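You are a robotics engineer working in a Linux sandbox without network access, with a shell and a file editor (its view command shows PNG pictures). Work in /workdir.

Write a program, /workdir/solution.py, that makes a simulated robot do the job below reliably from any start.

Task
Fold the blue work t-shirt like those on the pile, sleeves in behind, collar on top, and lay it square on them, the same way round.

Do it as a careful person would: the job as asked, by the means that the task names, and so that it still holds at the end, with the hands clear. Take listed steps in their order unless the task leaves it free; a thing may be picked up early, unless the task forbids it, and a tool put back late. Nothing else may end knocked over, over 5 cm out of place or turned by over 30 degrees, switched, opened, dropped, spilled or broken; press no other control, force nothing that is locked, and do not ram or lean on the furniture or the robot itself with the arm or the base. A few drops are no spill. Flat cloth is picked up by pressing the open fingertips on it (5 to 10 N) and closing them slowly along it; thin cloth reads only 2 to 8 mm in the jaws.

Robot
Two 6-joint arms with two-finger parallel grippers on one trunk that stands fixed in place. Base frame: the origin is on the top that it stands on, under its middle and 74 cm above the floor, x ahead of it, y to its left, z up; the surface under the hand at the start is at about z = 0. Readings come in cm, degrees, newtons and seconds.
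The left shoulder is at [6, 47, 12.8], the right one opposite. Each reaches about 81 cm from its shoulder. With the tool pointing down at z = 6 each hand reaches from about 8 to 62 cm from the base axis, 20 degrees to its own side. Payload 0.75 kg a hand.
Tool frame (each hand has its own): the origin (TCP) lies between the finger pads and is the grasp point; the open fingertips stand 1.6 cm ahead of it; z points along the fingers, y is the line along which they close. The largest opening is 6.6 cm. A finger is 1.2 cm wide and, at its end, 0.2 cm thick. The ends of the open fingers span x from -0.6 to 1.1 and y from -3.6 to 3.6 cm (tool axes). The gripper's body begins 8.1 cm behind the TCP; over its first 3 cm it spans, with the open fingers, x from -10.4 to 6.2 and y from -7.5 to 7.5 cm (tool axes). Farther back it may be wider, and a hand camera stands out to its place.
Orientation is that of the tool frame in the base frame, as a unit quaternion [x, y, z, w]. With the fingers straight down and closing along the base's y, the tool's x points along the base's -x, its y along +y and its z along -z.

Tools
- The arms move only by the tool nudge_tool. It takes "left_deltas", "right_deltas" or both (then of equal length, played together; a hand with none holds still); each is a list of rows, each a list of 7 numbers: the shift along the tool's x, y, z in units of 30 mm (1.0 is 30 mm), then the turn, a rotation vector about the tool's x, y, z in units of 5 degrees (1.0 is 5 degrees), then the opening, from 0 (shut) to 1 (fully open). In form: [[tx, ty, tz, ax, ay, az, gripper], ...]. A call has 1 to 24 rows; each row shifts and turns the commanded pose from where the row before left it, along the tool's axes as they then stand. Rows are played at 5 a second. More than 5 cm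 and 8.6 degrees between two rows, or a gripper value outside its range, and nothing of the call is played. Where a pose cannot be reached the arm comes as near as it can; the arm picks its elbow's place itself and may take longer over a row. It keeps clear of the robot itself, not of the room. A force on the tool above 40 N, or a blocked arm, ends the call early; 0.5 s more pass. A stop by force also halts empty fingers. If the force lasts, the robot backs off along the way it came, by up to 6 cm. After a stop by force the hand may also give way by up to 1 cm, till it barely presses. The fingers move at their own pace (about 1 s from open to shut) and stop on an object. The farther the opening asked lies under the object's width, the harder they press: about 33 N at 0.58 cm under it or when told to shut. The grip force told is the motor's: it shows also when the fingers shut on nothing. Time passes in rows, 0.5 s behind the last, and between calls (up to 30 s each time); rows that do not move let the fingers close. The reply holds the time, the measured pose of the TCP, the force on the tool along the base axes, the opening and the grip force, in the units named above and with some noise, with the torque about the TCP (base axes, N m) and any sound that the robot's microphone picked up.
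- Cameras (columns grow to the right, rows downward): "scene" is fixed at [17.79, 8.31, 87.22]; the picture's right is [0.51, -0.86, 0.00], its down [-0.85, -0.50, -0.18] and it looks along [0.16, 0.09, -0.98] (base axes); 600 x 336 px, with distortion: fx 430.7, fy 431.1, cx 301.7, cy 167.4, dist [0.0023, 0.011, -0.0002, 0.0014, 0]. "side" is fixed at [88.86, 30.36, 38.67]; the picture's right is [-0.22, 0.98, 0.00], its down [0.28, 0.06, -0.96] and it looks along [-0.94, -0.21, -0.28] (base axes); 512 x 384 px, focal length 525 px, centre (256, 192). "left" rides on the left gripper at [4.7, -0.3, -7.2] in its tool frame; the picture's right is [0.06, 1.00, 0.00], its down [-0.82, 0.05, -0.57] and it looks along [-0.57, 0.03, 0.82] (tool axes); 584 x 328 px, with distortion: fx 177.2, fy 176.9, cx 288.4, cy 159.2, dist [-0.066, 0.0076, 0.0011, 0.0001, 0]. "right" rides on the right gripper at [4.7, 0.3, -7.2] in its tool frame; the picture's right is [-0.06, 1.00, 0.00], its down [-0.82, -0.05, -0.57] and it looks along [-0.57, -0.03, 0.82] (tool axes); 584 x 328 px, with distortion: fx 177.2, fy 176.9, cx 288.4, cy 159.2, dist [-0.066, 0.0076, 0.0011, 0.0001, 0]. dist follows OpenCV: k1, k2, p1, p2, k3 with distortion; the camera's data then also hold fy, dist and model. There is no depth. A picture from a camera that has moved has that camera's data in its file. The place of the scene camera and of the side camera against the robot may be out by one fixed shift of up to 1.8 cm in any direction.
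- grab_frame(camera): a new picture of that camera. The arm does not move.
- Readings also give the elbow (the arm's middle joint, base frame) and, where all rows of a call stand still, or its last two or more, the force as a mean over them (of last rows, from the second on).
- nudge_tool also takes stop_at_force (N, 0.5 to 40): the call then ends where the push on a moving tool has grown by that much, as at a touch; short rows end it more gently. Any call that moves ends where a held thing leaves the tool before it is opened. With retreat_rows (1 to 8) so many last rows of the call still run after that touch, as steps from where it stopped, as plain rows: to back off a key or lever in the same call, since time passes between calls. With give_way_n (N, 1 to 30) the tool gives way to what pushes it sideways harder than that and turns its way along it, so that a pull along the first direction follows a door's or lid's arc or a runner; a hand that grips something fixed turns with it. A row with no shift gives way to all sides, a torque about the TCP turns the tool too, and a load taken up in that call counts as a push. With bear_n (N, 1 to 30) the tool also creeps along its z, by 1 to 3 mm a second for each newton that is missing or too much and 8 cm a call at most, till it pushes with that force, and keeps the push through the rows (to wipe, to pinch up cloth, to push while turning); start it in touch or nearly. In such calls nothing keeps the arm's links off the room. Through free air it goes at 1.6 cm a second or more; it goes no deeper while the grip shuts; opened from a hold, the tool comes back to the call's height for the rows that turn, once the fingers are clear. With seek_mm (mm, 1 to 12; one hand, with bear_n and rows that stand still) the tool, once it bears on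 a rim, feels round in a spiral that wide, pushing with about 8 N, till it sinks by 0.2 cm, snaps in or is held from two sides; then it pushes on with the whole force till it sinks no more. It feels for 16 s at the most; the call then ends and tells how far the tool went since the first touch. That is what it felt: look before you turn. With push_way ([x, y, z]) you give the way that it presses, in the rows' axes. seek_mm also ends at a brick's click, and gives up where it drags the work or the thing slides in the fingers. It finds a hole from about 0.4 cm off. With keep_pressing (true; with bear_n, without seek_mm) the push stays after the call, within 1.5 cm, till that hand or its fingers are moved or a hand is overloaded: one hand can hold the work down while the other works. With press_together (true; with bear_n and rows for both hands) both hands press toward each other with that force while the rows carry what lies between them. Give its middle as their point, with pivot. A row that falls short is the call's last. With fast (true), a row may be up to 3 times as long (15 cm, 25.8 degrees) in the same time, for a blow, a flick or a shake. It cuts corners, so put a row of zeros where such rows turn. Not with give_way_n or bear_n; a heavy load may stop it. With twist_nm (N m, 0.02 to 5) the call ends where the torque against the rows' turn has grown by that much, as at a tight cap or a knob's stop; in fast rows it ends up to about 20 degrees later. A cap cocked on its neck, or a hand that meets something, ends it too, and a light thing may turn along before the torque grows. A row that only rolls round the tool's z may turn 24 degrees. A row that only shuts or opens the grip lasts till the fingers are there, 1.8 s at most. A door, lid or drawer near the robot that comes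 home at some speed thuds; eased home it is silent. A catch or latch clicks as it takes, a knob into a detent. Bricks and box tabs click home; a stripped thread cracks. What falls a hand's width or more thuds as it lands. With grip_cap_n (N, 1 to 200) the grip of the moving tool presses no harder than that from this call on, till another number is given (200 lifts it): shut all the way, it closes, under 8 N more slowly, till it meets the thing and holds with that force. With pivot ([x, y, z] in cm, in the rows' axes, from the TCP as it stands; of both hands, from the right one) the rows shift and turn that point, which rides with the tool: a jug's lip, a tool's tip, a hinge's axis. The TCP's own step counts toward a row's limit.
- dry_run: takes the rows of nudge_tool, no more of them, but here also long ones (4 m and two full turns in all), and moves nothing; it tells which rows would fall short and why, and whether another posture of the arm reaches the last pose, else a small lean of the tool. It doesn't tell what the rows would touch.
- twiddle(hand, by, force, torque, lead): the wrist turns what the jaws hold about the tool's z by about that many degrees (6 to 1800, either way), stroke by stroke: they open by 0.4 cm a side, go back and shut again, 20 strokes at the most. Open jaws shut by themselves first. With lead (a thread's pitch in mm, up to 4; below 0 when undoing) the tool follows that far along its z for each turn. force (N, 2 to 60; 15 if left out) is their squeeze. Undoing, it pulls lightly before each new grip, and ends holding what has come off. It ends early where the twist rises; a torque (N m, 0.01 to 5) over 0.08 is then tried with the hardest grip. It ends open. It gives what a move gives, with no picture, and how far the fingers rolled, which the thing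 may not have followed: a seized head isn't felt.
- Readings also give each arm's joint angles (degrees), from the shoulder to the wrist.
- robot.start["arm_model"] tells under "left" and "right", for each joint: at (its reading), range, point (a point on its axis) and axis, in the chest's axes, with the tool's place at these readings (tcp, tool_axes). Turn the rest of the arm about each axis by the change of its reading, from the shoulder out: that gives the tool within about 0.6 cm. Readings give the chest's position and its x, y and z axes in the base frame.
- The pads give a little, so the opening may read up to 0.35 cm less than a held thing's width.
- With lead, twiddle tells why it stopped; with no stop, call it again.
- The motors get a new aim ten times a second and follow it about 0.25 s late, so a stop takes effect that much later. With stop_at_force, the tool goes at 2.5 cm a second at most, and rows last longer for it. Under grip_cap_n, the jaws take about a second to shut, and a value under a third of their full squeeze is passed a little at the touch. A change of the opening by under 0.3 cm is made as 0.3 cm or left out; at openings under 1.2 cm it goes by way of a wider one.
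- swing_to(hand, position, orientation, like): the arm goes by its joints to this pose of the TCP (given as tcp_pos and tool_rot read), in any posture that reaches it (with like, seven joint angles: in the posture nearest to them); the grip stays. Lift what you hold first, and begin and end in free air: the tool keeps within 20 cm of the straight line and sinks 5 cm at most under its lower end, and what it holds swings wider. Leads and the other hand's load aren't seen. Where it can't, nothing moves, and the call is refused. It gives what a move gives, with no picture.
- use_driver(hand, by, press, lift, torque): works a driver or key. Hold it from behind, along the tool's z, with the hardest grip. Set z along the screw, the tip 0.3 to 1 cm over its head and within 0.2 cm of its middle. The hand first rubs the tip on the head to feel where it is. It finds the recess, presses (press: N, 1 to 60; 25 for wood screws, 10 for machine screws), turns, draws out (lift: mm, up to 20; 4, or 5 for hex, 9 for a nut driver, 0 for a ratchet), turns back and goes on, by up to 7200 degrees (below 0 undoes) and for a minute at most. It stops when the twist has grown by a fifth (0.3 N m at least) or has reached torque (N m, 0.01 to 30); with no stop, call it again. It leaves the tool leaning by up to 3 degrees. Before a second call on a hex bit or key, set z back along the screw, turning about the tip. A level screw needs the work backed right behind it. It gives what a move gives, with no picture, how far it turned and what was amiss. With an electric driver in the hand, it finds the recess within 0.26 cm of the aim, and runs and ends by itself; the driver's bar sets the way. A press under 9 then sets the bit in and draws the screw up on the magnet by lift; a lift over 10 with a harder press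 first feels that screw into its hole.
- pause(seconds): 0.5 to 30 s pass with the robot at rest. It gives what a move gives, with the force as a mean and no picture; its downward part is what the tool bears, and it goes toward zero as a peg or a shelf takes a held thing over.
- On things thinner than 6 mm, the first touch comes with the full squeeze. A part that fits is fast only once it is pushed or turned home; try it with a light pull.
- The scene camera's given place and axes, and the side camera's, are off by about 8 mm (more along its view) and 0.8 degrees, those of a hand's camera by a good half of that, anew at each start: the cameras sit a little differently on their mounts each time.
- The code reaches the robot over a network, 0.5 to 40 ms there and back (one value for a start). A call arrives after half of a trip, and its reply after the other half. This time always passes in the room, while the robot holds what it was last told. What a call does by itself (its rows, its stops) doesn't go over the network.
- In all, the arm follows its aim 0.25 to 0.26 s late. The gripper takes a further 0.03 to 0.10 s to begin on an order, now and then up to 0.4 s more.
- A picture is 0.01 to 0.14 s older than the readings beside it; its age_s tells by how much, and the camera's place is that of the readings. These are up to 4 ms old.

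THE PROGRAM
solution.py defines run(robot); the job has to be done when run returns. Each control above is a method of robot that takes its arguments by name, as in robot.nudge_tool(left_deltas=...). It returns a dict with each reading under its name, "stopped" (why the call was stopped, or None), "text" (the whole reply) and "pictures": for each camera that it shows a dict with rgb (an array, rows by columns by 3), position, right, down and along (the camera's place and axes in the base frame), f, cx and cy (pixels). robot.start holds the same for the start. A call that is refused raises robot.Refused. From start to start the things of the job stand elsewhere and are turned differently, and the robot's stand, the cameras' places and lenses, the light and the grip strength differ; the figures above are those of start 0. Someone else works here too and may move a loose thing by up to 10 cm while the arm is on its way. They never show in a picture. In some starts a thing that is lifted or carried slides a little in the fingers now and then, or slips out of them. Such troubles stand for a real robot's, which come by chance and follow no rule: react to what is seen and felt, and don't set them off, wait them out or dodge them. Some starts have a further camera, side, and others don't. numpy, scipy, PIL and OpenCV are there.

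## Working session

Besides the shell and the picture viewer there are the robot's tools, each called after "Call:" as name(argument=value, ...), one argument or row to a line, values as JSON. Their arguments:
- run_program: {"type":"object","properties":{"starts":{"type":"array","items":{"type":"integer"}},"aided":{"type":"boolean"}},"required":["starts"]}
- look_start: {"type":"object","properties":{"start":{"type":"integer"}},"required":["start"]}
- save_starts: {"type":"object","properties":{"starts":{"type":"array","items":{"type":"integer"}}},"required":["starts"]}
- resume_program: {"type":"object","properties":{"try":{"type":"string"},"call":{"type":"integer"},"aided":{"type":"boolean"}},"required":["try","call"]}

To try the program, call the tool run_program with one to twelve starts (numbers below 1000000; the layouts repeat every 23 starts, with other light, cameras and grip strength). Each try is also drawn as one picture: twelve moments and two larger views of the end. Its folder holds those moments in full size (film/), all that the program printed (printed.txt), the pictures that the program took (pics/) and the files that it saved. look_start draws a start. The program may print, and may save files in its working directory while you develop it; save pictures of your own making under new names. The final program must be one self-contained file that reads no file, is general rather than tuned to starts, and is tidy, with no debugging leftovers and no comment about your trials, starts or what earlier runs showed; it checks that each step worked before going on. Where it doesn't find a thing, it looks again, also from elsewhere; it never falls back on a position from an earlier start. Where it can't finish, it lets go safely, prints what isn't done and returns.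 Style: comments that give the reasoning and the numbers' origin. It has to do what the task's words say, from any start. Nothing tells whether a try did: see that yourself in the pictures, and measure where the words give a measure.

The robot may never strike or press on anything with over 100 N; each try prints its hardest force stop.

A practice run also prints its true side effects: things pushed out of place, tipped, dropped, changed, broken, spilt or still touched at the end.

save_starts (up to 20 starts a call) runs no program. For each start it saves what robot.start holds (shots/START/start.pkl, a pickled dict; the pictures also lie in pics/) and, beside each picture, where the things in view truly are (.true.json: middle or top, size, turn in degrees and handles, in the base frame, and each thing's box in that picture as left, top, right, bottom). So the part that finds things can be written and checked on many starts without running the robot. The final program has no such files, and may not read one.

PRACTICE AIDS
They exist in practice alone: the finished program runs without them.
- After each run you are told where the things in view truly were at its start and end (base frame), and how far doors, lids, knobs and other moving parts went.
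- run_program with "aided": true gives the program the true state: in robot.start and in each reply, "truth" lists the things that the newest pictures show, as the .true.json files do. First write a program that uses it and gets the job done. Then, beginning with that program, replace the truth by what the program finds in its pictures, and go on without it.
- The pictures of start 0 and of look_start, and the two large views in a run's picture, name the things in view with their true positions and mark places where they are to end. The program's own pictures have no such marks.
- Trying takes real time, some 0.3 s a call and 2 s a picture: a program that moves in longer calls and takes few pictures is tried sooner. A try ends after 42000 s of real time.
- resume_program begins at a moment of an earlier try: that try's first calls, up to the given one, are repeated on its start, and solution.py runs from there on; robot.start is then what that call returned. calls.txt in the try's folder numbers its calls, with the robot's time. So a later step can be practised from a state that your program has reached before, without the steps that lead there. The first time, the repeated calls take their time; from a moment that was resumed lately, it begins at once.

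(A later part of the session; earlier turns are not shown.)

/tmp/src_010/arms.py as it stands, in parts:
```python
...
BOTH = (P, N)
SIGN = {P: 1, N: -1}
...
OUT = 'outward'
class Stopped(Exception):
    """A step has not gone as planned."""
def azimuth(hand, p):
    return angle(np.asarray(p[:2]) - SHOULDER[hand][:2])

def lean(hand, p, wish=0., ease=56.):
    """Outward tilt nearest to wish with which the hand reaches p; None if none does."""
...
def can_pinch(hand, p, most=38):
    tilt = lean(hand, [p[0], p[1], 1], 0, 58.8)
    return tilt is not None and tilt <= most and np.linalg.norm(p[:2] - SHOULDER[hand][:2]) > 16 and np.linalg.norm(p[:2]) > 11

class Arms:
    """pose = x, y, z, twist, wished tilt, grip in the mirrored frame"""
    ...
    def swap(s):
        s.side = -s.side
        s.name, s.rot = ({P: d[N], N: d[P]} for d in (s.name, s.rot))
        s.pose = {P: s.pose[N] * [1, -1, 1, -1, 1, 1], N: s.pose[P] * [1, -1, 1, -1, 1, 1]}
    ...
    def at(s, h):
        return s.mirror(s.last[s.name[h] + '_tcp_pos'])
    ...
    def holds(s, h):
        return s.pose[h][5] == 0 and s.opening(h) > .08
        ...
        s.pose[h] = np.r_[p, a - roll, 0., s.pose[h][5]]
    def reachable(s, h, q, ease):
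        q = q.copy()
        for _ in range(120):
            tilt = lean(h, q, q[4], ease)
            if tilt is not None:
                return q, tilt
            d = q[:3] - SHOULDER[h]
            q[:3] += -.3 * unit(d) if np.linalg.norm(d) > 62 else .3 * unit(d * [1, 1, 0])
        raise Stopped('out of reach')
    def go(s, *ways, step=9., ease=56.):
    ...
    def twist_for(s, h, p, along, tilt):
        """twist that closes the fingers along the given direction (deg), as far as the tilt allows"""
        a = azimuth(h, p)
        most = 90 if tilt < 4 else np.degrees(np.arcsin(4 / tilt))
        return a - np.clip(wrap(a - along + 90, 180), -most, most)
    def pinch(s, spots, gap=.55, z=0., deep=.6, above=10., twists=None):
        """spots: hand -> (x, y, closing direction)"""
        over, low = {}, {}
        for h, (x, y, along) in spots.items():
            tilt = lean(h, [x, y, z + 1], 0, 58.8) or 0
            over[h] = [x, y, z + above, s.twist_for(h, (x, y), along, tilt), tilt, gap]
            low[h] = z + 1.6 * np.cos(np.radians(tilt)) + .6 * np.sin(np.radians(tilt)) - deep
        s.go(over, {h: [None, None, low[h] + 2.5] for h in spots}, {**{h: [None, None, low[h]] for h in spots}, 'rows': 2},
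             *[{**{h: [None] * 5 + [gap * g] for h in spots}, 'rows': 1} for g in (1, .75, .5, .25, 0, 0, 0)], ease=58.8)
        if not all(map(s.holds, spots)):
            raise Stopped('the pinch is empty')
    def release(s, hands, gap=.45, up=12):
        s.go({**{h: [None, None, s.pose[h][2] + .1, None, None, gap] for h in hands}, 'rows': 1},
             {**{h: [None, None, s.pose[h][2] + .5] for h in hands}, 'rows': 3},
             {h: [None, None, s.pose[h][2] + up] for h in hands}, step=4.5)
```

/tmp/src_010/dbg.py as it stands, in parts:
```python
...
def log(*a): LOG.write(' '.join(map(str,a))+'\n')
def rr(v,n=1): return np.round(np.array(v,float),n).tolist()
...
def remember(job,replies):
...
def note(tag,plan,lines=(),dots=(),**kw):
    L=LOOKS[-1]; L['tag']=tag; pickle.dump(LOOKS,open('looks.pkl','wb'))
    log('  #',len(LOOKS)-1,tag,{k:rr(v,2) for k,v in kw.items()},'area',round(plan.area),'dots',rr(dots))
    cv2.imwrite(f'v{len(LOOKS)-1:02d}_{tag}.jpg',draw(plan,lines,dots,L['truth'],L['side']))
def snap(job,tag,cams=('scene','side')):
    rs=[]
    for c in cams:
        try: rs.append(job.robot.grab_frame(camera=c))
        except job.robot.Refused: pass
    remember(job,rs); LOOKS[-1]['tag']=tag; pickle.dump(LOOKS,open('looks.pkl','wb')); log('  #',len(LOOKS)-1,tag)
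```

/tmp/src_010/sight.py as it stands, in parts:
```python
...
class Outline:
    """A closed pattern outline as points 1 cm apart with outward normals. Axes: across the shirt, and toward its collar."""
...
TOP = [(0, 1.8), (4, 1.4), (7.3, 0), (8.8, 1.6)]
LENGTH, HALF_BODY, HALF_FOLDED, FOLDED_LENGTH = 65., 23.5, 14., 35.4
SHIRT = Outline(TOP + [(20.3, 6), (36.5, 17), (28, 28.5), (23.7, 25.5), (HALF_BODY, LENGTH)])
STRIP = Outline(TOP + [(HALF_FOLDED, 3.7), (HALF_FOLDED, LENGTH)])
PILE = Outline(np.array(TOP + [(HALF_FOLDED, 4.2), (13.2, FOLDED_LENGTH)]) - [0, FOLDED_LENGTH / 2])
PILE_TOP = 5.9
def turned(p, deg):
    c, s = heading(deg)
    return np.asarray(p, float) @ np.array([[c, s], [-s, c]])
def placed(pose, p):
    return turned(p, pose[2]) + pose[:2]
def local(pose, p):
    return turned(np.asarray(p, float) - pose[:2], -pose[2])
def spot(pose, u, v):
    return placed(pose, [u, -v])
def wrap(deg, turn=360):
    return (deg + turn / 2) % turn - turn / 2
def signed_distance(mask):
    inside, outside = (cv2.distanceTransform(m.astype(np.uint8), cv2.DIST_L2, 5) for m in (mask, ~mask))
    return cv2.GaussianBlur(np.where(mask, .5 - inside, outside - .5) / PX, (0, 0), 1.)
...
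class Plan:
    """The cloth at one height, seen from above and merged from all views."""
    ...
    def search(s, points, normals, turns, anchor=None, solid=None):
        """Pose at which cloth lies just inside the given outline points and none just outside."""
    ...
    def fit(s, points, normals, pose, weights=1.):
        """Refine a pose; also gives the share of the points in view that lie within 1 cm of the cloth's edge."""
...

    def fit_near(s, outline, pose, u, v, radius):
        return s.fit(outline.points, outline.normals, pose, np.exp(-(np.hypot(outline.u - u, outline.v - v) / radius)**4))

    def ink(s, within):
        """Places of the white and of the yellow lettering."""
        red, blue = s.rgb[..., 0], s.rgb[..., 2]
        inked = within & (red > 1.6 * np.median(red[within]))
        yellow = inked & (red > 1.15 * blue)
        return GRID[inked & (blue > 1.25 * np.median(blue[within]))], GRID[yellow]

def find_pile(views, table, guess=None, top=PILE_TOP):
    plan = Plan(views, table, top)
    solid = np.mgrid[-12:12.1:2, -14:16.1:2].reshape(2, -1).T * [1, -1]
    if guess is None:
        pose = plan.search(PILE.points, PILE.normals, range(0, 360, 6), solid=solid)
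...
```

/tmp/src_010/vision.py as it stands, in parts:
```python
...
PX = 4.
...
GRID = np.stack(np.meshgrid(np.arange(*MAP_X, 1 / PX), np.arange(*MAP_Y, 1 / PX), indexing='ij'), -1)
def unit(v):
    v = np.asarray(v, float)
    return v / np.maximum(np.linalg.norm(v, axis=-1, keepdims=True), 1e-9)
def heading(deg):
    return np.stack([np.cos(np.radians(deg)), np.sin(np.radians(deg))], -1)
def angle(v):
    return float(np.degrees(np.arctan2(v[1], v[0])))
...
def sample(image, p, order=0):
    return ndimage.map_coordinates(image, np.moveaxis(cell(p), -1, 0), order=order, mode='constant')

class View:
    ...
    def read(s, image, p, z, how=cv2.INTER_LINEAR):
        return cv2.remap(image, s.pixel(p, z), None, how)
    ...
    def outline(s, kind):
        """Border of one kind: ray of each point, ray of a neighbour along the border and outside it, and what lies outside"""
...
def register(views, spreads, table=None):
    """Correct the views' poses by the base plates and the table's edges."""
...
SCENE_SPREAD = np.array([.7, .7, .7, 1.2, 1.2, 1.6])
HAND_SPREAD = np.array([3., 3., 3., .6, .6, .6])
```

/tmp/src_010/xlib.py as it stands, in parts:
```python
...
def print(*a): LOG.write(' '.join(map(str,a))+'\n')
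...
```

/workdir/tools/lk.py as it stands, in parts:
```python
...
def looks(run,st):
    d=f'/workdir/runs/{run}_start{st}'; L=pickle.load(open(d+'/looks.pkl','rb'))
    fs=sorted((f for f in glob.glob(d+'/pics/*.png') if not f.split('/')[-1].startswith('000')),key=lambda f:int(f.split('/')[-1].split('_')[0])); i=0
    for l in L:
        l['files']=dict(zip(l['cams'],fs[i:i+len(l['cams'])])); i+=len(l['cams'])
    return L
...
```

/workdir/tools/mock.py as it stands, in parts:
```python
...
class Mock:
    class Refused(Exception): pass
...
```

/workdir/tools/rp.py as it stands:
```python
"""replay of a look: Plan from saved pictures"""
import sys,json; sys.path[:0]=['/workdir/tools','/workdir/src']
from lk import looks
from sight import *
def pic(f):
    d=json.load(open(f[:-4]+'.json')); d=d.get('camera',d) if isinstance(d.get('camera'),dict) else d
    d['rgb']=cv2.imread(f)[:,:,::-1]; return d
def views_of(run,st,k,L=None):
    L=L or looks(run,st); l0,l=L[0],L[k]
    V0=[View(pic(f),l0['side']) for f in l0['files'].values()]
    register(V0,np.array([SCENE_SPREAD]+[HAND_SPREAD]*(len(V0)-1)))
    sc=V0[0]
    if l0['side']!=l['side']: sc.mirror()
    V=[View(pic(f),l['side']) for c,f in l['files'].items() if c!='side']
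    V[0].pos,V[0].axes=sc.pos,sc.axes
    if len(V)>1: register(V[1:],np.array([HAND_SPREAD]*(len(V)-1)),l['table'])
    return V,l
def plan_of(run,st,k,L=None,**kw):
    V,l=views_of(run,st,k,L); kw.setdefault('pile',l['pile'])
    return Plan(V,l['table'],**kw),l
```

View /workdir/out/a.png

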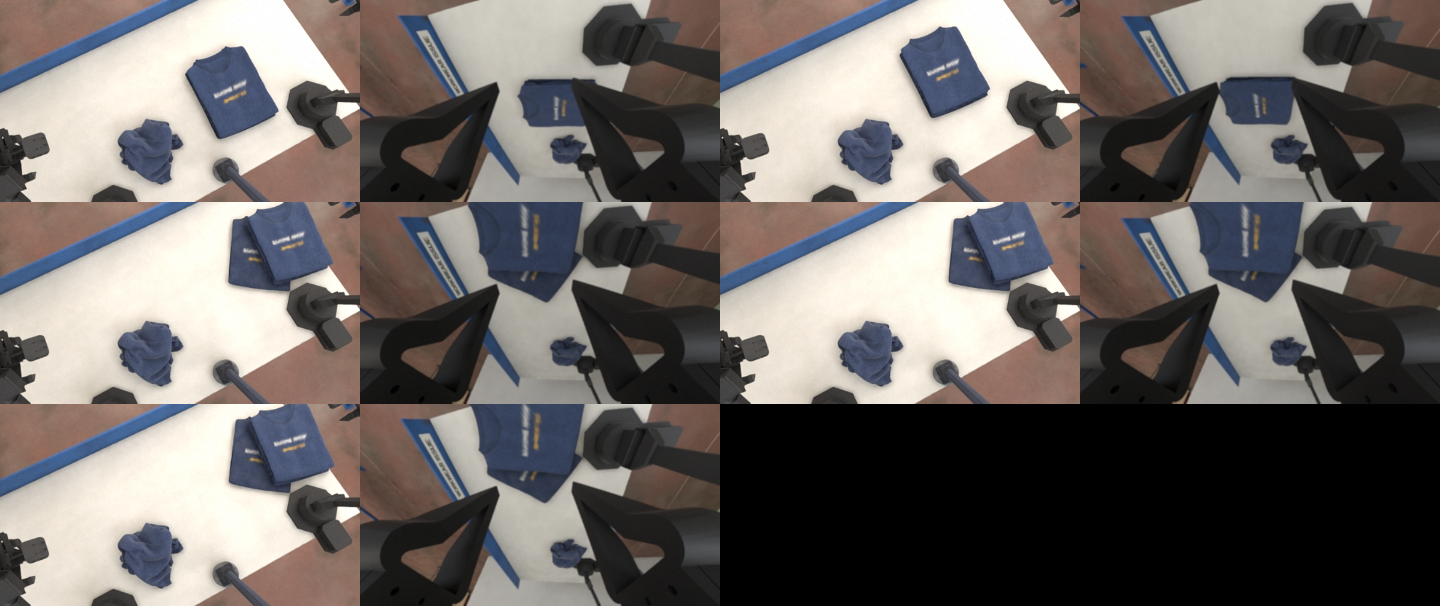

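```bash
cd /workdir; python - <<'E'
import re
s=open('src/sight.py').read()
s=s.replace('''    def fit_near(s, outline, pose, u, v, radius):
        return s.fit(outline.points, outline.normals, pose, np.exp(-(np.hypot(outline.u - u, outline.v - v) / radius)**4))
''','''    def fit_near(s, outline, pose, u, v, radius):
        return s.fit(outline.points, outline.normals, pose, np.exp(-(np.hypot(outline.u - u, outline.v - v) / radius)**4))

    def fit_part(s, part, pose):
        return s.fit(SHIRT.points[part], SHIRT.normals[part], pose)

    def rim(s, start, direction):
        """Where the cloth ends, going from start in this direction (degrees): the median of three rays 1 cm apart."""
        steps = np.arange(0, 60, .1)
        rays = start + np.arange(-1, 2)[:, None, None] * heading(direction + 90) + steps[:, None] * heading(direction)
        outside = sample(s.distance, rays, 1) >= 0
        outside[:, -1] = True
        return start + np.median(steps[outside.argmax(1)]) * heading(direction)
''')
s=s.replace("STRIP = Outline(TOP + [(HALF_FOLDED, 3.7), (HALF_FOLDED, LENGTH)])\n","")
open('src/sight.py','w').write(s)
s=open('src/arms.py').read()
s=s.replace('''    def reachable(s, h, q, ease):
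        q = q.copy()
''','''    def reachable(s, h, q, ease):
        q = q.copy()
        q[3] = np.clip(q[3], azimuth(h, q) - 160, azimuth(h, q) + 160)
''')
s=s.replace("def pinch(s, spots, gap=.55, z=0., deep=.6, above=10., twists=None):","def pinch(s, spots, gap=.55, z=0., deep=.6, above=10., wish=0.):")
s=s.replace("tilt = lean(h, [x, y, z + 1], 0, 58.8) or 0","tilt = lean(h, [x, y, z + 1], wish, 58.8) or 0")
open('src/arms.py','w').write(s)
E
cat > src/job.py <<'E'
from arms import *

LOOKOUT = {h: [30, 50 * SIGN[h], 40, -90 * SIGN[h], 0, 1] for h in BOTH}
INSET = 1.9
LOOP = 2.5
U, V = SHIRT.u, SHIRT.v

def inward(plan, tip):
    near = GRID[plan.cloth & (np.linalg.norm(GRID - tip, axis=-1) < 4)]
    if not len(near):
        raise Stopped('no cloth where it should lie')
    return unit(near.mean(0) - tip)

def tips(plan):
    """Tips of the cloth's outline, the sharpest first."""
    around = np.where(plan.cloth, cv2.GaussianBlur(plan.cloth.astype(np.float32), (0, 0), 3 * PX), 9)
    found = []
    while len(found) < 6 and around.min() < 9:
        found.append(GRID[np.unravel_index(around.argmin(), around.shape)])
        around[np.linalg.norm(GRID - found[-1], axis=-1) < 8] = 9
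    return found

def hem_corners(plan):
    part = np.hypot(U - HALF_BODY, V - LENGTH) < 22
    points = SHIRT.points[part] - [HALF_BODY, -LENGTH]
    pose, share = plan.fit(points, SHIRT.normals[part], plan.search(points, SHIRT.normals[part], range(0, 360, 10)))
    log('  # corner', rr(pose), round(share, 2))  # DBG
    return [pose[:2]] if share > .9 else []

def at_tip(plan, tip, inset):
    into = inward(plan, tip)
    return (*(tip + inset * into), angle(into) + 90)

def edge_at(plan, pose, side, v):
    """u of the cloth's edge on one side."""
    return local(pose, plan.rim(spot(pose, 0, v), pose[2] + 90 - 90 * side))[0]

class Job:
    def __init__(s, robot):
        s.robot, s.arms = robot, Arms(robot)
        s.table = s.pile = s.scene = None
        s.misses = s.lobes = 0

    def mirror(s):
        s.arms.swap()
        s.scene.mirror()
        s.table = s.table[[0, 1, 3, 2]]
        s.pile, s.home = mirrored(s.pile), mirrored(s.home)

    def face_pile(s):
        if s.home[1] < 0:
            s.mirror()

    def views(s, hands=BOTH):
        a = s.arms
        if any(np.abs(a.pose[h] - LOOKOUT[h]).max() > 1 for h in hands):
            a.go({h: LOOKOUT[h] for h in hands}, step=13)
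        cameras = ['scene'] + [a.name[h] for h in hands]
        replies = [s.robot.grab_frame(camera=c) for c in cameras]
        remember(s, replies)  # DBG
        views = [View(r['pictures'][c], a.side) for r, c in zip(replies, cameras)]
        if s.scene is None:
            s.table = register(views, np.array([SCENE_SPREAD] + [HAND_SPREAD] * len(hands)))
            s.scene = views[0]
        else:
            views[0].pos, views[0].axes = s.scene.pos, s.scene.axes
            if hands:
                register(views[1:], np.array([HAND_SPREAD] * len(hands)), s.table)
        return views

    def look(s, hands=BOTH, z=.4, hanging=False):
        return Plan(s.views(hands), s.table, z, s.pile, hanging)

    def survey(s):
        s.arms.go({h: [None, None, max(28, s.arms.pose[h][2])] for h in BOTH})
        views = s.views()
        s.pile, cover = find_pile(views, s.table)
        s.home = s.pile.copy()
        s.square = 90. if wrap(s.pile[2]) > 0 else -90.
        log('  # table', rr(s.table), 'pile', rr(s.pile), cover)  # DBG

    def see_pile(s, guess, top=PILE_TOP):
        views = s.views()
        s.pile, cover = find_pile(views, s.table, guess, top)
        if s.pile is None:
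            s.pile = guess
        log('  # pile', rr(s.pile), 'wanted', rr(guess), round(cover, 2))  # DBG
        return views

    def push_pile(s, shift, turn, lengthwise):
        a, pile = s.arms, s.pile
        way = unit(turned(shift, -pile[2]))
        axis = int(lengthwise)
        normal = np.eye(2)[axis] * np.sign(way[axis])
        depth = (HALF_FOLDED + .1 if not lengthwise else 17.7 if way[1] > 0 else 16.5) + .9
        turn = np.clip(wrap(turn), *np.array([-.5, .5]) * np.linalg.norm(shift))
        aside = 170 * np.radians(turn) / np.linalg.norm(shift) * np.array([way[1], -way[0]])
        touch = aside - way * (depth + aside @ normal) / (way @ normal)
        end = pile + [*shift, turn]
        start, stop = placed(pile, touch - 3.3 * normal), placed(end, touch)
        twist = a.twist_for(P, (start + stop) / 2, pile[2] + 90 - 90 * axis, 0)
        a.go({P: [*start, 17, twist, 0, 1]}, {P: [*start, 2.3]}, ease=58.5)
        a.go({P: [*placed(pile, touch)]}, {P: [*stop, 2.3, twist + turn]}, {'rows': 1}, step=2.8, ease=58.5)
        a.go({P: [*placed(end, touch - 3.3 * normal), 2.8]}, {P: [None, None, 21]}, {P: LOOKOUT[P]}, ease=58.5)
        return end

    def slide_pile(s, goal, tolerance, top=PILE_TOP):
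        views = None
        for _ in range(6):
            shift = goal[:2] - s.pile[:2]
            across, along = np.abs(turned(shift, -s.pile[2]))
            if max(across, along) < tolerance:
                break
            axis = heading(s.pile[2] + 90)
            passes_plate = across > 5 and max(goal[1], s.pile[1]) > 27 and min(goal[1], s.pile[1]) < 66
            if passes_plate and s.pile[0] < 35.5:
                shift, lengthwise = axis * (37.3 - s.pile[0]) / axis[0], True
            elif passes_plate and goal[0] < 35.5:
                shift, lengthwise = np.array([36.5 - s.pile[0], shift[1]]), False
            elif min(across, along) < .4 * max(across, along):
                lengthwise = along > across
            else:
                lengthwise = shift[0] > 0
                shift = axis * (shift @ axis) if lengthwise else shift - axis * (shift @ axis)
            views = s.see_pile(s.push_pile(shift, goal[2] - s.pile[2], lengthwise), top)
        return views or s.views()

    def make_room(s):
        if abs(s.pile[1]) < 49:
            s.face_pile()
            end = np.nan_to_num(s.table[2], nan=99)
            s.slide_pile(np.array([37.3, min(53, end - 12), s.square]), 2.5)

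    def middle(s, margin=0.):
        return np.sign(s.pile[1]) * (min(0., abs(s.pile[1]) - 51) - margin)

    def pair(s, x, y, z, span):
        return {h: [np.broadcast_to(x, 2)[i], y + SIGN[h] * span / 2, z, None, 0] for i, h in enumerate(BOTH)}

    def stretch(s, x, y, z, span, step, most):
        a = s.arms
        way = s.pair(x, y, z, span)
        a.go({h: [None, None, max(15, a.pose[h][2]), None, 0] for h in BOTH}, {h: way[h][:3] + [OUT, 0] for h in BOTH}, step=7)
        while True:
            reached = np.linalg.norm(a.at(P) - a.at(N))
            if span - reached > 2 or span >= most:
                log('  # span', round(reached, 1))  # DBG
                return reached
            span += step
            a.go(s.pair(x, y, z, span))

    def take_corner(s, views):
        a = s.arms
        plan = Plan(views, s.table, pile=s.pile, hanging=True)
        spots = [at_tip(plan, tip, 3.2) for tip in hem_corners(plan) + tips(plan)]
        note('heap', plan, dots=[p[:2] for p in spots[:2]])  # DBG
        hands = sorted(BOTH, key=lambda h: a.name[h])
        choices = [(p, [h for h in hands if can_pinch(h, np.array(p[:2]), 34)]) for p in spots if p[0] < s.far_edge() - 2]
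        choices = [(p, able[0]) for p, able in choices if able]
        if not choices:
            raise Stopped('no corner of the shirt is in reach')
        place, hand = choices[s.misses // 2 % len(choices)]
        s.misses += 1
        a.pinch({hand: place})
        a.go({hand: [None, None, 25, None, 0]}, step=6)
        s.misses = 0

    def far_edge(s):
        return np.nan_to_num(s.table[0], nan=70)

    def take_tail(s):
        a = s.arms
        if a.holds(P):
            s.mirror()
        a.go({N: [None, None, max(25, a.pose[N][2]), None, 0]}, {N: [26, -26, 79, OUT]}, {N: [27, -9, 75, OUT]}, {'rows': 3}, step=8)
        a.go({N: [34, -40, 49, OUT]}, step=4.9)
        plan = s.look([P], hanging=True)
        cloth = GRID[plan.cloth]
        if not len(cloth):
            raise Stopped('the tail is not to be seen')
        place = at_tip(plan, cloth[(cloth @ [-.2, 1]).argmax()], 3.5)
        note('tail', plan, dots=[place[:2]])  # DBG
        a.pinch({P: place})
        return s.stretch(36, s.middle(5), 52, 54, 4.5, 76)

    def turn_over(s, plan, pose, hem):
        near = edge_at(plan, pose, -1, 14) + 3
        spots = {P: (*s.below_shoulder(plan, pose, max(near, -19)), pose[2]), N: (*spot(hem, HALF_BODY - 2.2, LENGTH - 2.2), hem[2] + 45)}
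        note('turn', plan, dots=[p[:2] for p in spots.values()])  # DBG
        s.arms.pinch(spots)
        return s.stretch(36, s.middle(5), 52, 62, 4, 76)

    def take_shoulder(s, span):
        a, y = s.arms, s.middle(6)
        a.go(s.pair(28, y, 47, span), {'rows': 1}, s.pair([51, 52], y, 9, span), step=4.9)
        a.release([P], up=6)
        plan = s.look([P], hanging=True)
        part = (U < 5) & (V < 34)
        pose = plan.search(SHIRT.points[part], SHIRT.normals[part], range(10, 70, 5), (np.array([-HALF_BODY, -LENGTH]), a.pose[N][:2], 12))
        pose, share = plan.fit_near(SHIRT, pose, -18, 6, 17)
        place = spot(pose, -17.2, 4.9 + 2.2)
        note('lobe', plan, [placed(pose, SHIRT.corners)], [place], pose=pose, share=share, anchor=spot(pose, -HALF_BODY, LENGTH) - a.pose[N][:2])  # DBG
        s.lobes += 1
        if share < .9:
            if hem_corners(plan) or s.lobes % 2 == 0:
                a.go({N: [38, a.pose[N][1] + 8, 4, OUT]}, step=4.9)
                a.release([N])
            raise Stopped('no shoulder shows')
        a.pinch({P: (*place, pose[2] + 20)})
        return s.stretch(46, s.middle(), 54, 50, 3, 62)

    def lay(s, span):
        a, y, ends = s.arms, s.middle(), np.array([11, 8])
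        a.go(s.pair(66, y, 52, span), {'rows': 2}, step=5)
        a.go(s.pair(ends + 39, y, 33, span), s.pair(ends + 19, y, 11, span), s.pair(ends + 5, y, 3, span), s.pair(ends, y, 2.2, span), step=4.9)
        a.release(BOTH)

    def find_flat(s, plan):
        part = (U > -12) & (U < 30)
        pose = plan.search(SHIRT.points[part], SHIRT.normals[part], range(-20, 21, 5), (np.zeros(2), np.array([27, 32]), 25))
        pose, _ = plan.fit_part(part, pose)
        top, top_share = plan.fit_part((U > -11.5) & (U < 25) & (V < 12), pose)
        hem, hem_share = plan.fit_part((U > -10) & (V > 42), pose)
        axis = top[:2] - spot(hem, 0, LENGTH)
        pose = np.r_[top[:2], angle(axis) - 90]
        flat = min(top_share, hem_share) > .8 and abs(np.linalg.norm(axis) - LENGTH) < 5
        u, v = np.moveaxis(local(pose, GRID) * [1, -1], -1, 0)
        chest = plan.cloth & (plan.distance < -2) & (np.abs(u) < 11) & (np.abs(v - 20) < 8)
        white, yellow = plan.ink(chest) if flat else ([], [])
        if plan.area > 1500:  # DBG
            note('laid', plan, [placed(top, SHIRT.points[V < 30]), placed(hem, SHIRT.points[V > 35])], pose=pose, turns=[top[2], hem[2]], length=np.linalg.norm(axis), shares=[top_share, hem_share], yellow=len(yellow) / PX**2, ink=local(pose, white.mean(0)) if len(white) else [], near=[edge_at(plan, pose, -1, v) for v in (8, 20, 34, 48, 58)], far=[edge_at(plan, pose, 1, v) for v in (34, 48, 58)])  # DBG
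        return flat, len(yellow) > 2 * PX**2, pose, hem

    def spread(s):
        a = s.arms
        for _ in range(2):
            if any(map(a.holds, BOTH)):
                span = s.take_tail()
            else:
                views = s.views()
                plan = Plan(views, s.table, pile=s.pile)
                flat, face_up, pose, hem = s.find_flat(plan)
                if flat and face_up and max(edge_at(plan, pose, -1, v) for v in (10, 55)) < -12.5:
                    return plan, pose
                if flat:
                    span = s.turn_over(plan, pose, hem)
                else:
                    s.take_corner(views)
                    span = s.take_tail()
            s.lay(s.take_shoulder(span) - 1)
        raise Stopped('the shirt does not lie flat yet')

    def below_shoulder(s, plan, pose, u):
        return plan.rim(spot(pose, u, 12), pose[2] + 90) - (INSET + .2) * heading(pose[2] + 90)

    def tuck(s, plan, pose, u_top, u_hem, height, goal=None):
        a, up = s.arms, heading(pose[2] + 90)
        spots = {P: s.below_shoulder(plan, pose, u_top), N: plan.rim(spot(pose, u_hem, 55), pose[2] - 90) + INSET * up}
        note('tuck', plan, dots=list(spots.values()))  # DBG
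        a.pinch({h: (*spots[h], pose[2]) for h in BOTH})
        along = unit(spots[P] - spots[N])
        inward = -np.sign(u_top) * heading(pose[2])
        half = max(np.linalg.norm(spots[P] - spots[N]) + .5, 59.) / 2
        centre = (spots[P] + spots[N]) / 2
        def line(middle, z, along=along):
            return {h: [*(middle + SIGN[h] * half * along), z, None, 0] for h in BOTH}
        down = [line(centre + 6 * inward, 6.5), line(centre - inward, 2.2)] if goal is None else [line(centre + 5 * inward, 5), line(np.array([goal, centre[1]]), 2.2, np.array([0, 1.]))]
        a.go(line(centre + 2.5 * inward, 5), line(centre + (height - 1) * inward, height), {'rows': 2}, *down, {'rows': 1}, step=4.5)
        a.release(BOTH)

    def fold_sides(s, plan, pose):
        s.tuck(plan, pose, LOOP - HALF_FOLDED, LOOP - HALF_FOLDED + 1, 26, min(13.5, spot(pose, LOOP - HALF_FOLDED, 32)[0] - 2))
        plan = s.look()
        flat, face_up, pose, _ = s.find_flat(plan)
        top, hem = edge_at(plan, pose, -1, 9), edge_at(plan, pose, -1, 56)
        if not (flat and face_up and abs(top + HALF_FOLDED) < 3 and abs(hem + HALF_FOLDED - 1) < 4):
            raise Stopped('the first side is not folded in')
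        s.tuck(plan, pose, (top + 3 * HALF_FOLDED) / 2 - LOOP, hem + 2 * HALF_FOLDED - 2 - LOOP, 21)
        return pose

    def carry(s, half):
        a = s.arms
        held = angle(a.pose[P][:2] - a.pose[N][:2])
        twist = {h: a.pose[h][3] for h in BOTH}
        def line(middle, z, turn):
            return {h: [*(middle + SIGN[h] * half * heading(turn)), z, twist[h] + wrap(turn - held), 12, 0] for h in BOTH}
        return line, held

    def fold_across(s, pose):
        a = s.arms
        if s.home[1] < 0:
            s.mirror()
            pose = mirrored(pose)
        plan = s.look(z=.7)
        top, share = plan.fit_part((np.abs(U) < 11.5) & (V < 12), pose)
        pose[:2] = top[:2]
        edges = np.array([[edge_at(plan, pose, side, v) for v in (8, 20, 34, 48, 58)] for side in (-1, 1)])
        toward = s.square > 0
        v = FOLDED_LENGTH + .8 + (LOOP if toward else -LOOP)
        spots = {h: spot(pose, edge_at(plan, pose, side, v) - 2.1 * side, v) for h, side in zip(BOTH, (1, -1) if toward else (-1, 1))}
        note('strip', plan, [placed(top, SHIRT.points[(np.abs(U) < 14) & (V < 12)])], list(spots.values()), share=share, left=edges[0], right=edges[1])  # DBG
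        if np.abs(edges[1] - edges[0] - 27)[:3].max() > 5:
            raise Stopped('the sides are not folded in')
        a.pinch({h: (*spots[h], pose[2] + 90) for h in BOTH}, z=.3)
        line, held = s.carry(np.linalg.norm(spots[P] - spots[N]) / 2 + .3)
        middle = (spots[P] + spots[N]) / 2
        swing = [line(middle + (np.array([36, -12]) - middle) * k, 41, held + wrap(90 - held) * k) for k in (.25, .5, .75, 1)]
        a.go(line(middle, 41, held), *swing, line(np.array([54, -19]), 39, 90), {'rows': 3}, step=4.5)
        snap(s, 'hang')  # DBG
        a.go(line(np.array([21, -19]), 6.5, 90), line(np.array([15, -19]), 3, 90), {'rows': 1}, step=4)
        a.release(BOTH)

    def find_packet(s, plan, middle):
        fold = [plan.rim(middle + [-8, y], 180) for y in (-8, 8)]
        pose = np.r_[(fold[0] + fold[1]) / 2, angle(fold[1] - fold[0])]
        sides = np.array([[edge_at(plan, pose, side, v) for v in (5, 15, 25)] for side in (-1, 1)])
        pose[:2] = spot(pose, sides[:, 0].mean(), 0)
        length = [-local(pose, plan.rim(spot(pose, u + sides[:, 2].mean() - sides[:, 0].mean(), 15), pose[2] - 90))[1] for u in (-7.3, 0, 7.3)]
        note('packet', plan, [[spot(pose, -14, 0), spot(pose, 14, 0)]], pose=pose, left=sides[0], right=sides[1], length=length)  # DBG
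        return pose, sides[1, 0] - sides[0, 0], np.mean(length[::2]) + .4

    def stack(s):
        a = s.arms
        plan = s.look(z=1.5)
        pose, width, length = s.find_packet(plan, np.array([30, -19]))
        if abs(width - 27) > 5 or abs(length - FOLDED_LENGTH) > 7:
            raise Stopped('the cross fold has not held')
        clear = max(spot(pose, width / 2, v)[1] for v in (0, length))
        s.slide_pile(np.array([36., clear + HALF_FOLDED + 2.5, s.square]), 2.)
        bite = (1., 2.5)[ST % 2]
        a.pinch({h: (*spot(pose, SIGN[h] * (width / 2 - 2.3), bite), pose[2] + 90) for h in BOTH}, z=.7, above=12, wish=12, gap=.65)
        line, held = s.carry(width / 2 - 2)
        turn = 90 + wrap(s.pile[2] - s.square)
        def over(v, z):
            return line(spot(s.pile, 0, v - FOLDED_LENGTH / 2), PILE_TOP + z, turn)
        end = (FOLDED_LENGTH + length) / 2 - LOOP
        a.go(line(spot(pose, 0, 4), 10, held), line(spot(pose, 0, 22), 36, held), line(spot(pose, 0, 22), PILE_TOP + 41, held), over(-5, 41), over(-5, 36), {'rows': 4}, step=4.5)
        snap(s, 'above')  # DBG
        a.go(over(end - 6, 6.5), over(end, 3.2), {'rows': 1}, step=3.5)
        snap(s, 'down')  # DBG
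        a.release(BOTH)
        plan = Plan(s.views(), s.table, PILE_TOP + 1.5)
        note('done', plan, [placed(s.pile, PILE.points)], pile=s.pile)  # DBG
        snap(s, 'end', ('side',))  # DBG

    def recover(s):
        a = s.arms
        keep = [h for h in BOTH if a.holds(h)][-1:]
        for h in BOTH:
            if h not in keep and a.pose[h][5] < 1:
                a.release([h], up=max(0, 16 - a.pose[h][2]))
        if keep and abs(s.pile[1]) < 45:
            y = -18 * np.sign(s.pile[1])
            a.go({keep[0]: [28, 10 * SIGN[keep[0]], 66, OUT]}, {keep[0]: [24, y, 48, OUT]}, {keep[0]: [20, y, 14, OUT]}, step=6)
            a.release(keep)

def run(robot):
    job = Job(robot)
    job.survey()
    for _ in range(4):
        try:
            job.make_room()
            job.fold_across(job.fold_sides(*job.spread()))
            job.stack()
            break
        except Stopped as why:
            log('STOPPED', why)  # DBG
            if 'fold' in str(why): break  # DBG
            try:
                job.recover()
            except Stopped as why:
                log('STOPPED in recover', why)  # DBG
    else:
        print('Not done')
        return  # DBG
    if abs(job.pile[1]) > 45: return  # DBG
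    job.face_pile()
    job.slide_pile(job.home, 1.8, PILE_TOP + 1.5)
E
python - <<'E'
s=open('/workdir/src/sight.py').read()
s=s.replace("def signed_distance(mask):","def mirrored(pose):\n    return np.array([pose[0], -pose[1], wrap(180 - pose[2])])\ndef signed_distance(mask):",1)
open('/workdir/src/sight.py','w').write(s)
E
cat > tools/mock2.py <<'E'
"""kinematic stand-in with fixed pictures, to catch coding errors only"""
import sys,os,pickle; sys.path[:0]=['/workdir/tools','/workdir/src']
from mock import *
st=3; d=f'/tmp/mock_start{sys.argv[1]}'; os.system(f'rm -rf {d}; mkdir -p {d}'); os.chdir(d)
import job as J
from rp import pic,looks
L=looks('010',3); cur=[0]
class M(Mock):
    def grab_frame(s,camera):
        if camera=='side': raise s.Refused('no')
        f=L[cur[0]]['files']; f=f if camera in f else L[7]['files']
        return {'pictures':{camera:pic(f[camera])},'truth':s.truth}
r=M(st); j=J.Job(r); j.survey()
def see(self,guess,top=0): self.pile=np.array(guess); J.log('  # pile',J.rr(guess)); return self.views()
J.Job.see_pile=see
j.make_room()
A=np.array
def t(k,f,*a):
    cur[0]=k
    try: return f(*a)
    except J.Stopped as e: J.log('STOP',f.__name__,e)
t(3,lambda: j.take_corner(j.views())); t(4,j.take_tail); t(5,j.take_shoulder,72); t(5,j.lay,58)
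cur[0]=7; pl,pose=j.spread(); t(7,j.turn_over,pl,pose,pose); t(7,j.recover); j.arms.release(J.BOTH); t(7,j.fold_sides,pl,pose); t(7,j.tuck,pl,pose,11.5,10.5,21)
if sys.argv[1]=='1': j.square=90.; j.pile[2]=j.home[2]=90.
J.edge_at=lambda plan,pose,side,v: side*13.5
t(10,j.fold_across,A([25,31,0.]))
J.Job.find_packet=lambda s,pl,m:(A([12.5,-19,90.]),27,36)
t(10,j.stack); t(10,j.slide_pile,j.home,1.8)
E
python tools/mock2.py 1 && grep -v truth /tmp/mock_start1/log.txt | sed -e 's/ w=[0-9]*//; s/ e\[[^]]*\] F\[[^]]*\] o[0-9.]*//g' | cut -c1-260 | tail -n +9
```

```text
t=13.7 n=14 P[34.5, 38.0, 2.3, -90.0] t0
t=15.6 n=7 P[30.0, 50.0, 40.0, -90.0] t4
  # pile [37.3, 53.0, -90.0]
  # corner [28.0, -29.9, 332.8] 0.75
  # 3 heap {} area 425 dots [[19.9, -6.1], [11.3, -17.0]]
t=19.5 n=17 N[19.9, -6.1, 1.0, 131.9] t0
t=20.8 n=4 N[19.9, -6.1, 25.0, 131.9] t0
t=24.3 n=15 N[27.0, -9.0, 75.0, 61.1] t118
t=26.6 n=9 N[34.0, -40.0, 49.0, 14.0] t31
  # 4 tail {} area 835 dots [[25.0, -7.9]]
t=30.7 n=18 P[25.0, -7.9, 1.0, -55.6] t0
t=33.0 n=9 P[36.0, 22.0, 52.0, -39.8] t52 N[36.0, -32.0, 52.0, 26.6] t46
t=33.7 n=1 P[36.0, 24.2, 52.0, -39.8] t50 N[36.0, -34.2, 52.0, 26.6] t44
t=34.4 n=1 P[36.0, 26.5, 52.0, -39.8] t49 N[36.0, -36.5, 52.0, 26.6] t44
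t=35.1 n=1 P[36.0, 28.8, 52.0, -39.8] t48 N[36.0, -38.8, 52.0, 26.6] t43
t=35.8 n=1 P[36.0, 31.0, 52.0, -39.8] t46 N[36.0, -41.0, 52.0, 26.6] t42
t=36.5 n=1 P[36.0, 33.2, 52.0, -39.8] t45 N[36.0, -43.2, 52.0, 26.6] t42
  # span 76.5
t=39.8 n=14 P[51.0, 30.0, 9.0, -39.8] t0 N[52.0, -42.0, 9.0, 26.6] t0
t=41.5 n=6 P[51.0, 30.0, 15.0, -39.8] t0
t=42.6 n=3 P[30.0, 50.0, 40.0, -90.0] t4
  # 5 lobe {'pose': [32.21, 12.72, 48.33], 'share': 0.92, 'anchor': [13.14, -6.05]} area 1621 dots [[26.1, -4.9]]
t=46.5 n=17 P[26.1, -4.9, 1.0, -21.7] t0
t=49.0 n=10 P[46.0, 25.0, 54.0, -28.8] t66 N[46.0, -25.0, 54.0, 28.8] t66
t=49.7 n=1 P[46.0, 26.5, 54.0, -28.8] t65 N[46.0, -26.5, 54.0, 28.8] t65
t=50.4 n=1 P[46.0, 28.0, 54.0, -28.8] t64 N[46.0, -28.0, 54.0, 28.8] t64
t=51.1 n=1 P[46.0, 29.5, 54.0, -28.8] t63 N[46.0, -29.5, 54.0, 28.8] t63
t=51.8 n=1 P[46.0, 31.0, 54.0, -28.8] t63 N[46.0, -31.0, 54.0, 28.8] t62
  # span 62.0
t=53.7 n=7 P[66.0, 29.0, 52.0, -28.8] t90 N[66.0, -29.0, 52.0, 28.8] t90
t=58.0 n=19 P[11.0, 29.0, 2.2, -28.8] t0 N[8.0, -29.0, 2.2, 28.8] t0
t=59.9 n=7 P[11.0, 29.0, 14.2, -28.8] t0 N[8.0, -29.0, 14.2, 28.8] t0
t=61.2 n=4 P[30.0, 50.0, 40.0, -90.0] t4 N[30.0, -50.0, 40.0, 90.0] t4
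  # 6 laid {'pose': [24.06, 32.83, 2.64], 'turns': [5.64, 2.49], 'length': 66.6, 'shares': [0.88, 0.98], 'yellow': 12.25, 'ink': [0.17, -18.47], 'near': [-17.0, -17.9, -19.3, -20.9, -22.2], 'far': [24.6, 23.9, 23.5]} area 2922 dots []
  # 6 turn {} area 2922 dots [[10.2, 27.1], [48.2, -28.9]]
t=65.7 n=20 P[10.2, 27.1, 1.0, -87.4] t0 N[48.2, -28.9, 1.0, -42.4] t0
t=68.2 n=10 P[36.0, 26.0, 52.0, -35.0] t49 N[36.0, -36.0, 52.0, 20.1] t44
t=68.9 n=1 P[36.0, 28.0, 52.0, -35.0] t48 N[36.0, -38.0, 52.0, 20.1] t43
t=69.6 n=1 P[36.0, 30.0, 52.0, -35.0] t46 N[36.0, -40.0, 52.0, 20.1] t43
t=70.3 n=1 P[36.0, 32.0, 52.0, -35.0] t46 N[36.0, -42.0, 52.0, 20.1] t42
t=71.0 n=1 P[36.0, 34.0, 52.0, -35.0] t45 N[36.0, -44.0, 52.0, 20.1] t42
  # span 78.0
t=72.5 n=5 P[36.0, 34.0, 52.0, -35.0] t45
t=74.4 n=7 P[36.0, 34.0, 64.0, -35.0] t79 N[36.0, -44.0, 64.0, 20.1] t78
  # 6 tuck {} area 2922 dots [[12.8, 28.2], [16.6, -32.6]]
t=78.7 n=19 P[12.8, 28.2, 1.0, -87.4] t0 N[16.6, -32.6, 1.0, 92.6] t0
t=83.6 n=22 P[12.0, 28.5, 2.2, -87.4] t0 N[12.0, -32.9, 2.2, 92.6] t0
t=85.5 n=7 P[12.0, 28.5, 14.2, -87.4] t0 N[12.0, -32.9, 14.2, 92.6] t0
t=86.6 n=3 P[30.0, 50.0, 40.0, -90.0] t4 N[30.0, -50.0, 40.0, 90.0] t4
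  # 7 laid {'pose': [24.06, 32.83, 2.64], 'turns': [5.64, 2.49], 'length': 66.6, 'shares': [0.88, 0.98], 'yellow': 12.25, 'ink': [0.17, -18.47], 'near': [-17.0, -17.9, -19.3, -20.9, -22.2], 'far': [24.6, 23.9, 23.5]} area 2922 dots []
STOP fold_sides the first side is not folded in
  # 7 tuck {} area 2922 dots [[35.7, 29.5], [37.5, -31.3]]
t=90.1 n=15 P[35.7, 29.5, 1.0, -87.4] t0 N[37.5, -31.3, 1.0, 92.6] t0
t=94.2 n=18 P[36.7, 29.8, 2.2, -87.4] t0 N[38.5, -31.5, 2.2, 92.6] t0
t=96.1 n=7 P[36.7, 29.8, 14.2, -87.4] t0 N[38.5, -31.5, 14.2, 92.6] t0
t=97.2 n=3 P[30.0, 50.0, 40.0, -90.0] t4 N[30.0, -50.0, 40.0, 90.0] t4
  # 8 strip {'share': 0.31, 'left': [-13.5, -13.5, -13.5, -13.5, -13.5], 'right': [13.5, 13.5, 13.5, 13.5, 13.5]} area 1640 dots [[33.3, -9.2], [10.5, -9.2]]
t=101.3 n=18 P[33.3, -9.2, 1.4, -42.8] t11 N[10.5, -9.2, 1.3, 0.0] t0
t=106.6 n=25 P[54.0, -7.3, 39.0, 47.2] t85 N[54.0, -30.7, 39.0, 90.0] t39
t=107.3 n=25 P[54.0, -7.3, 39.0, 47.2] t85 N[54.0, -30.7, 39.0, 90.0] t39
  # 9 hang
t=110.8 n=15 P[15.0, -7.3, 3.0, 47.2] t12 N[15.0, -30.7, 3.0, 90.0] t12
t=112.7 n=7 P[15.0, -7.3, 15.0, 47.2] t12 N[15.0, -30.7, 15.0, 90.0] t12
t=115.2 n=10 P[30.0, 50.0, 40.0, -90.0] t4 N[30.0, -50.0, 40.0, 90.0] t4
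t=118.5 n=14 P[37.8, 71.3, 2.3, 90.0] t0
t=122.8 n=19 P[36.5, 26.0, 2.3, 90.0] t0
t=126.5 n=16 P[30.0, 50.0, 40.0, -90.0] t4
  # pile [36.0, 11.0, 90.0]
t=130.6 n=18 P[15.0, -7.8, 1.8, -90.0] t12 N[15.0, -30.2, 1.8, 81.3] t12
t=135.9 n=28 P[13.3, 22.5, 41.9, -90.0] t12 N[13.3, -0.5, 41.9, 81.3] t38
t=137.2 n=28 P[13.3, 22.5, 41.9, -90.0] t12 N[13.3, -0.5, 41.9, 81.3] t38
  # 12 above
t=140.9 n=16 P[51.5, 22.5, 9.1, -90.0] t12 N[51.5, -0.5, 9.1, 81.3] t30
  # 13 down
t=142.8 n=7 P[51.5, 22.5, 21.1, -90.0] t12 N[51.5, -0.5, 21.1, 81.3] t42
t=144.3 n=5 P[30.0, 50.0, 40.0, -90.0] t4 N[30.0, -50.0, 40.0, 90.0] t4
  # 14 done {'pile': [36.0, 11.0, 90.0]} area 2336 dots []
  # 15 end
t=146.6 n=9 P[36.0, -7.3, 2.3, -90.0] t11
t=148.7 n=8 P[36.0, 7.8, 2.3, -90.0] t0
t=151.2 n=10 P[30.0, 50.0, 40.0, -90.0] t4
  # pile [36.0, 22.8, 90.0]
t=153.3 n=8 P[57.9, 22.8, 2.3, -0.0] t0
t=154.8 n=5 P[49.3, 22.8, 2.3, -0.0] t0
t=157.1 n=9 P[30.0, 50.0, 40.0, -90.0] t4
  # pile [30.7, 22.8, 90.0]
```

```bash
cd /workdir; python - <<'E'
s=open('src/arms.py').read()
s=s.replace("most = 90 if tilt < 4 else np.degrees(np.arcsin(4 / tilt))","most = 90 if tilt < 7 else np.degrees(np.arcsin(7 / tilt))")
open('src/arms.py','w').write(s)
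s=open('src/job.py').read()
s=s.replace("        return np.sign(s.pile[1]) * (min(0., abs(s.pile[1]) - 51) - margin)","        return min(0., s.pile[1] - 51) - margin if s.pile[1] > 0 else 2. + margin / 2")
s=s.replace("a.go(over(end - 6, 6.5), over(end, 3.2), {'rows': 1}, step=3.5)","a.go(over(end - 6, 6.5), over(end, 3.2), {'rows': 1}, step=3.5, ease=58.5)")
s=s.replace("                if flat:\n                    span","                if s.lobes >= 3: raise Stopped('dev cap fold')  # DBG\n                if flat:\n                    span")
s=s.replace("            if any(map(a.holds, BOTH)):\n","            if any(map(a.holds, BOTH)):\n                if s.lobes >= 3: raise Stopped('dev cap fold')  # DBG\n")
s=s.replace("for _ in range(4):\n        try:","for _ in range(6):\n        try:")
open('src/job.py','w').write(s)
E
python tools/mock2.py 2 && tail -3 /tmp/mock_start2/log.txt | cut -c1-100; cat solution.py
```

```text
t=156.9 w=5 n=9 P[30.0, 50.0, 40.0, -90.0] t4 e[-0.0, -0.0, 0.0] F[-1.0, -0.0, 0.0] o6.6
  # pile [30.7, 22.8, -81.5]
  # truth {'centre': [23.5, 16.2, 4.4], 'own_corners': [[25.0, 23.0, 0.1], [17.5, 3.4, 0.9], [15.8, 
import sys; sys.path.insert(0,'/workdir/src')
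from job import *
```

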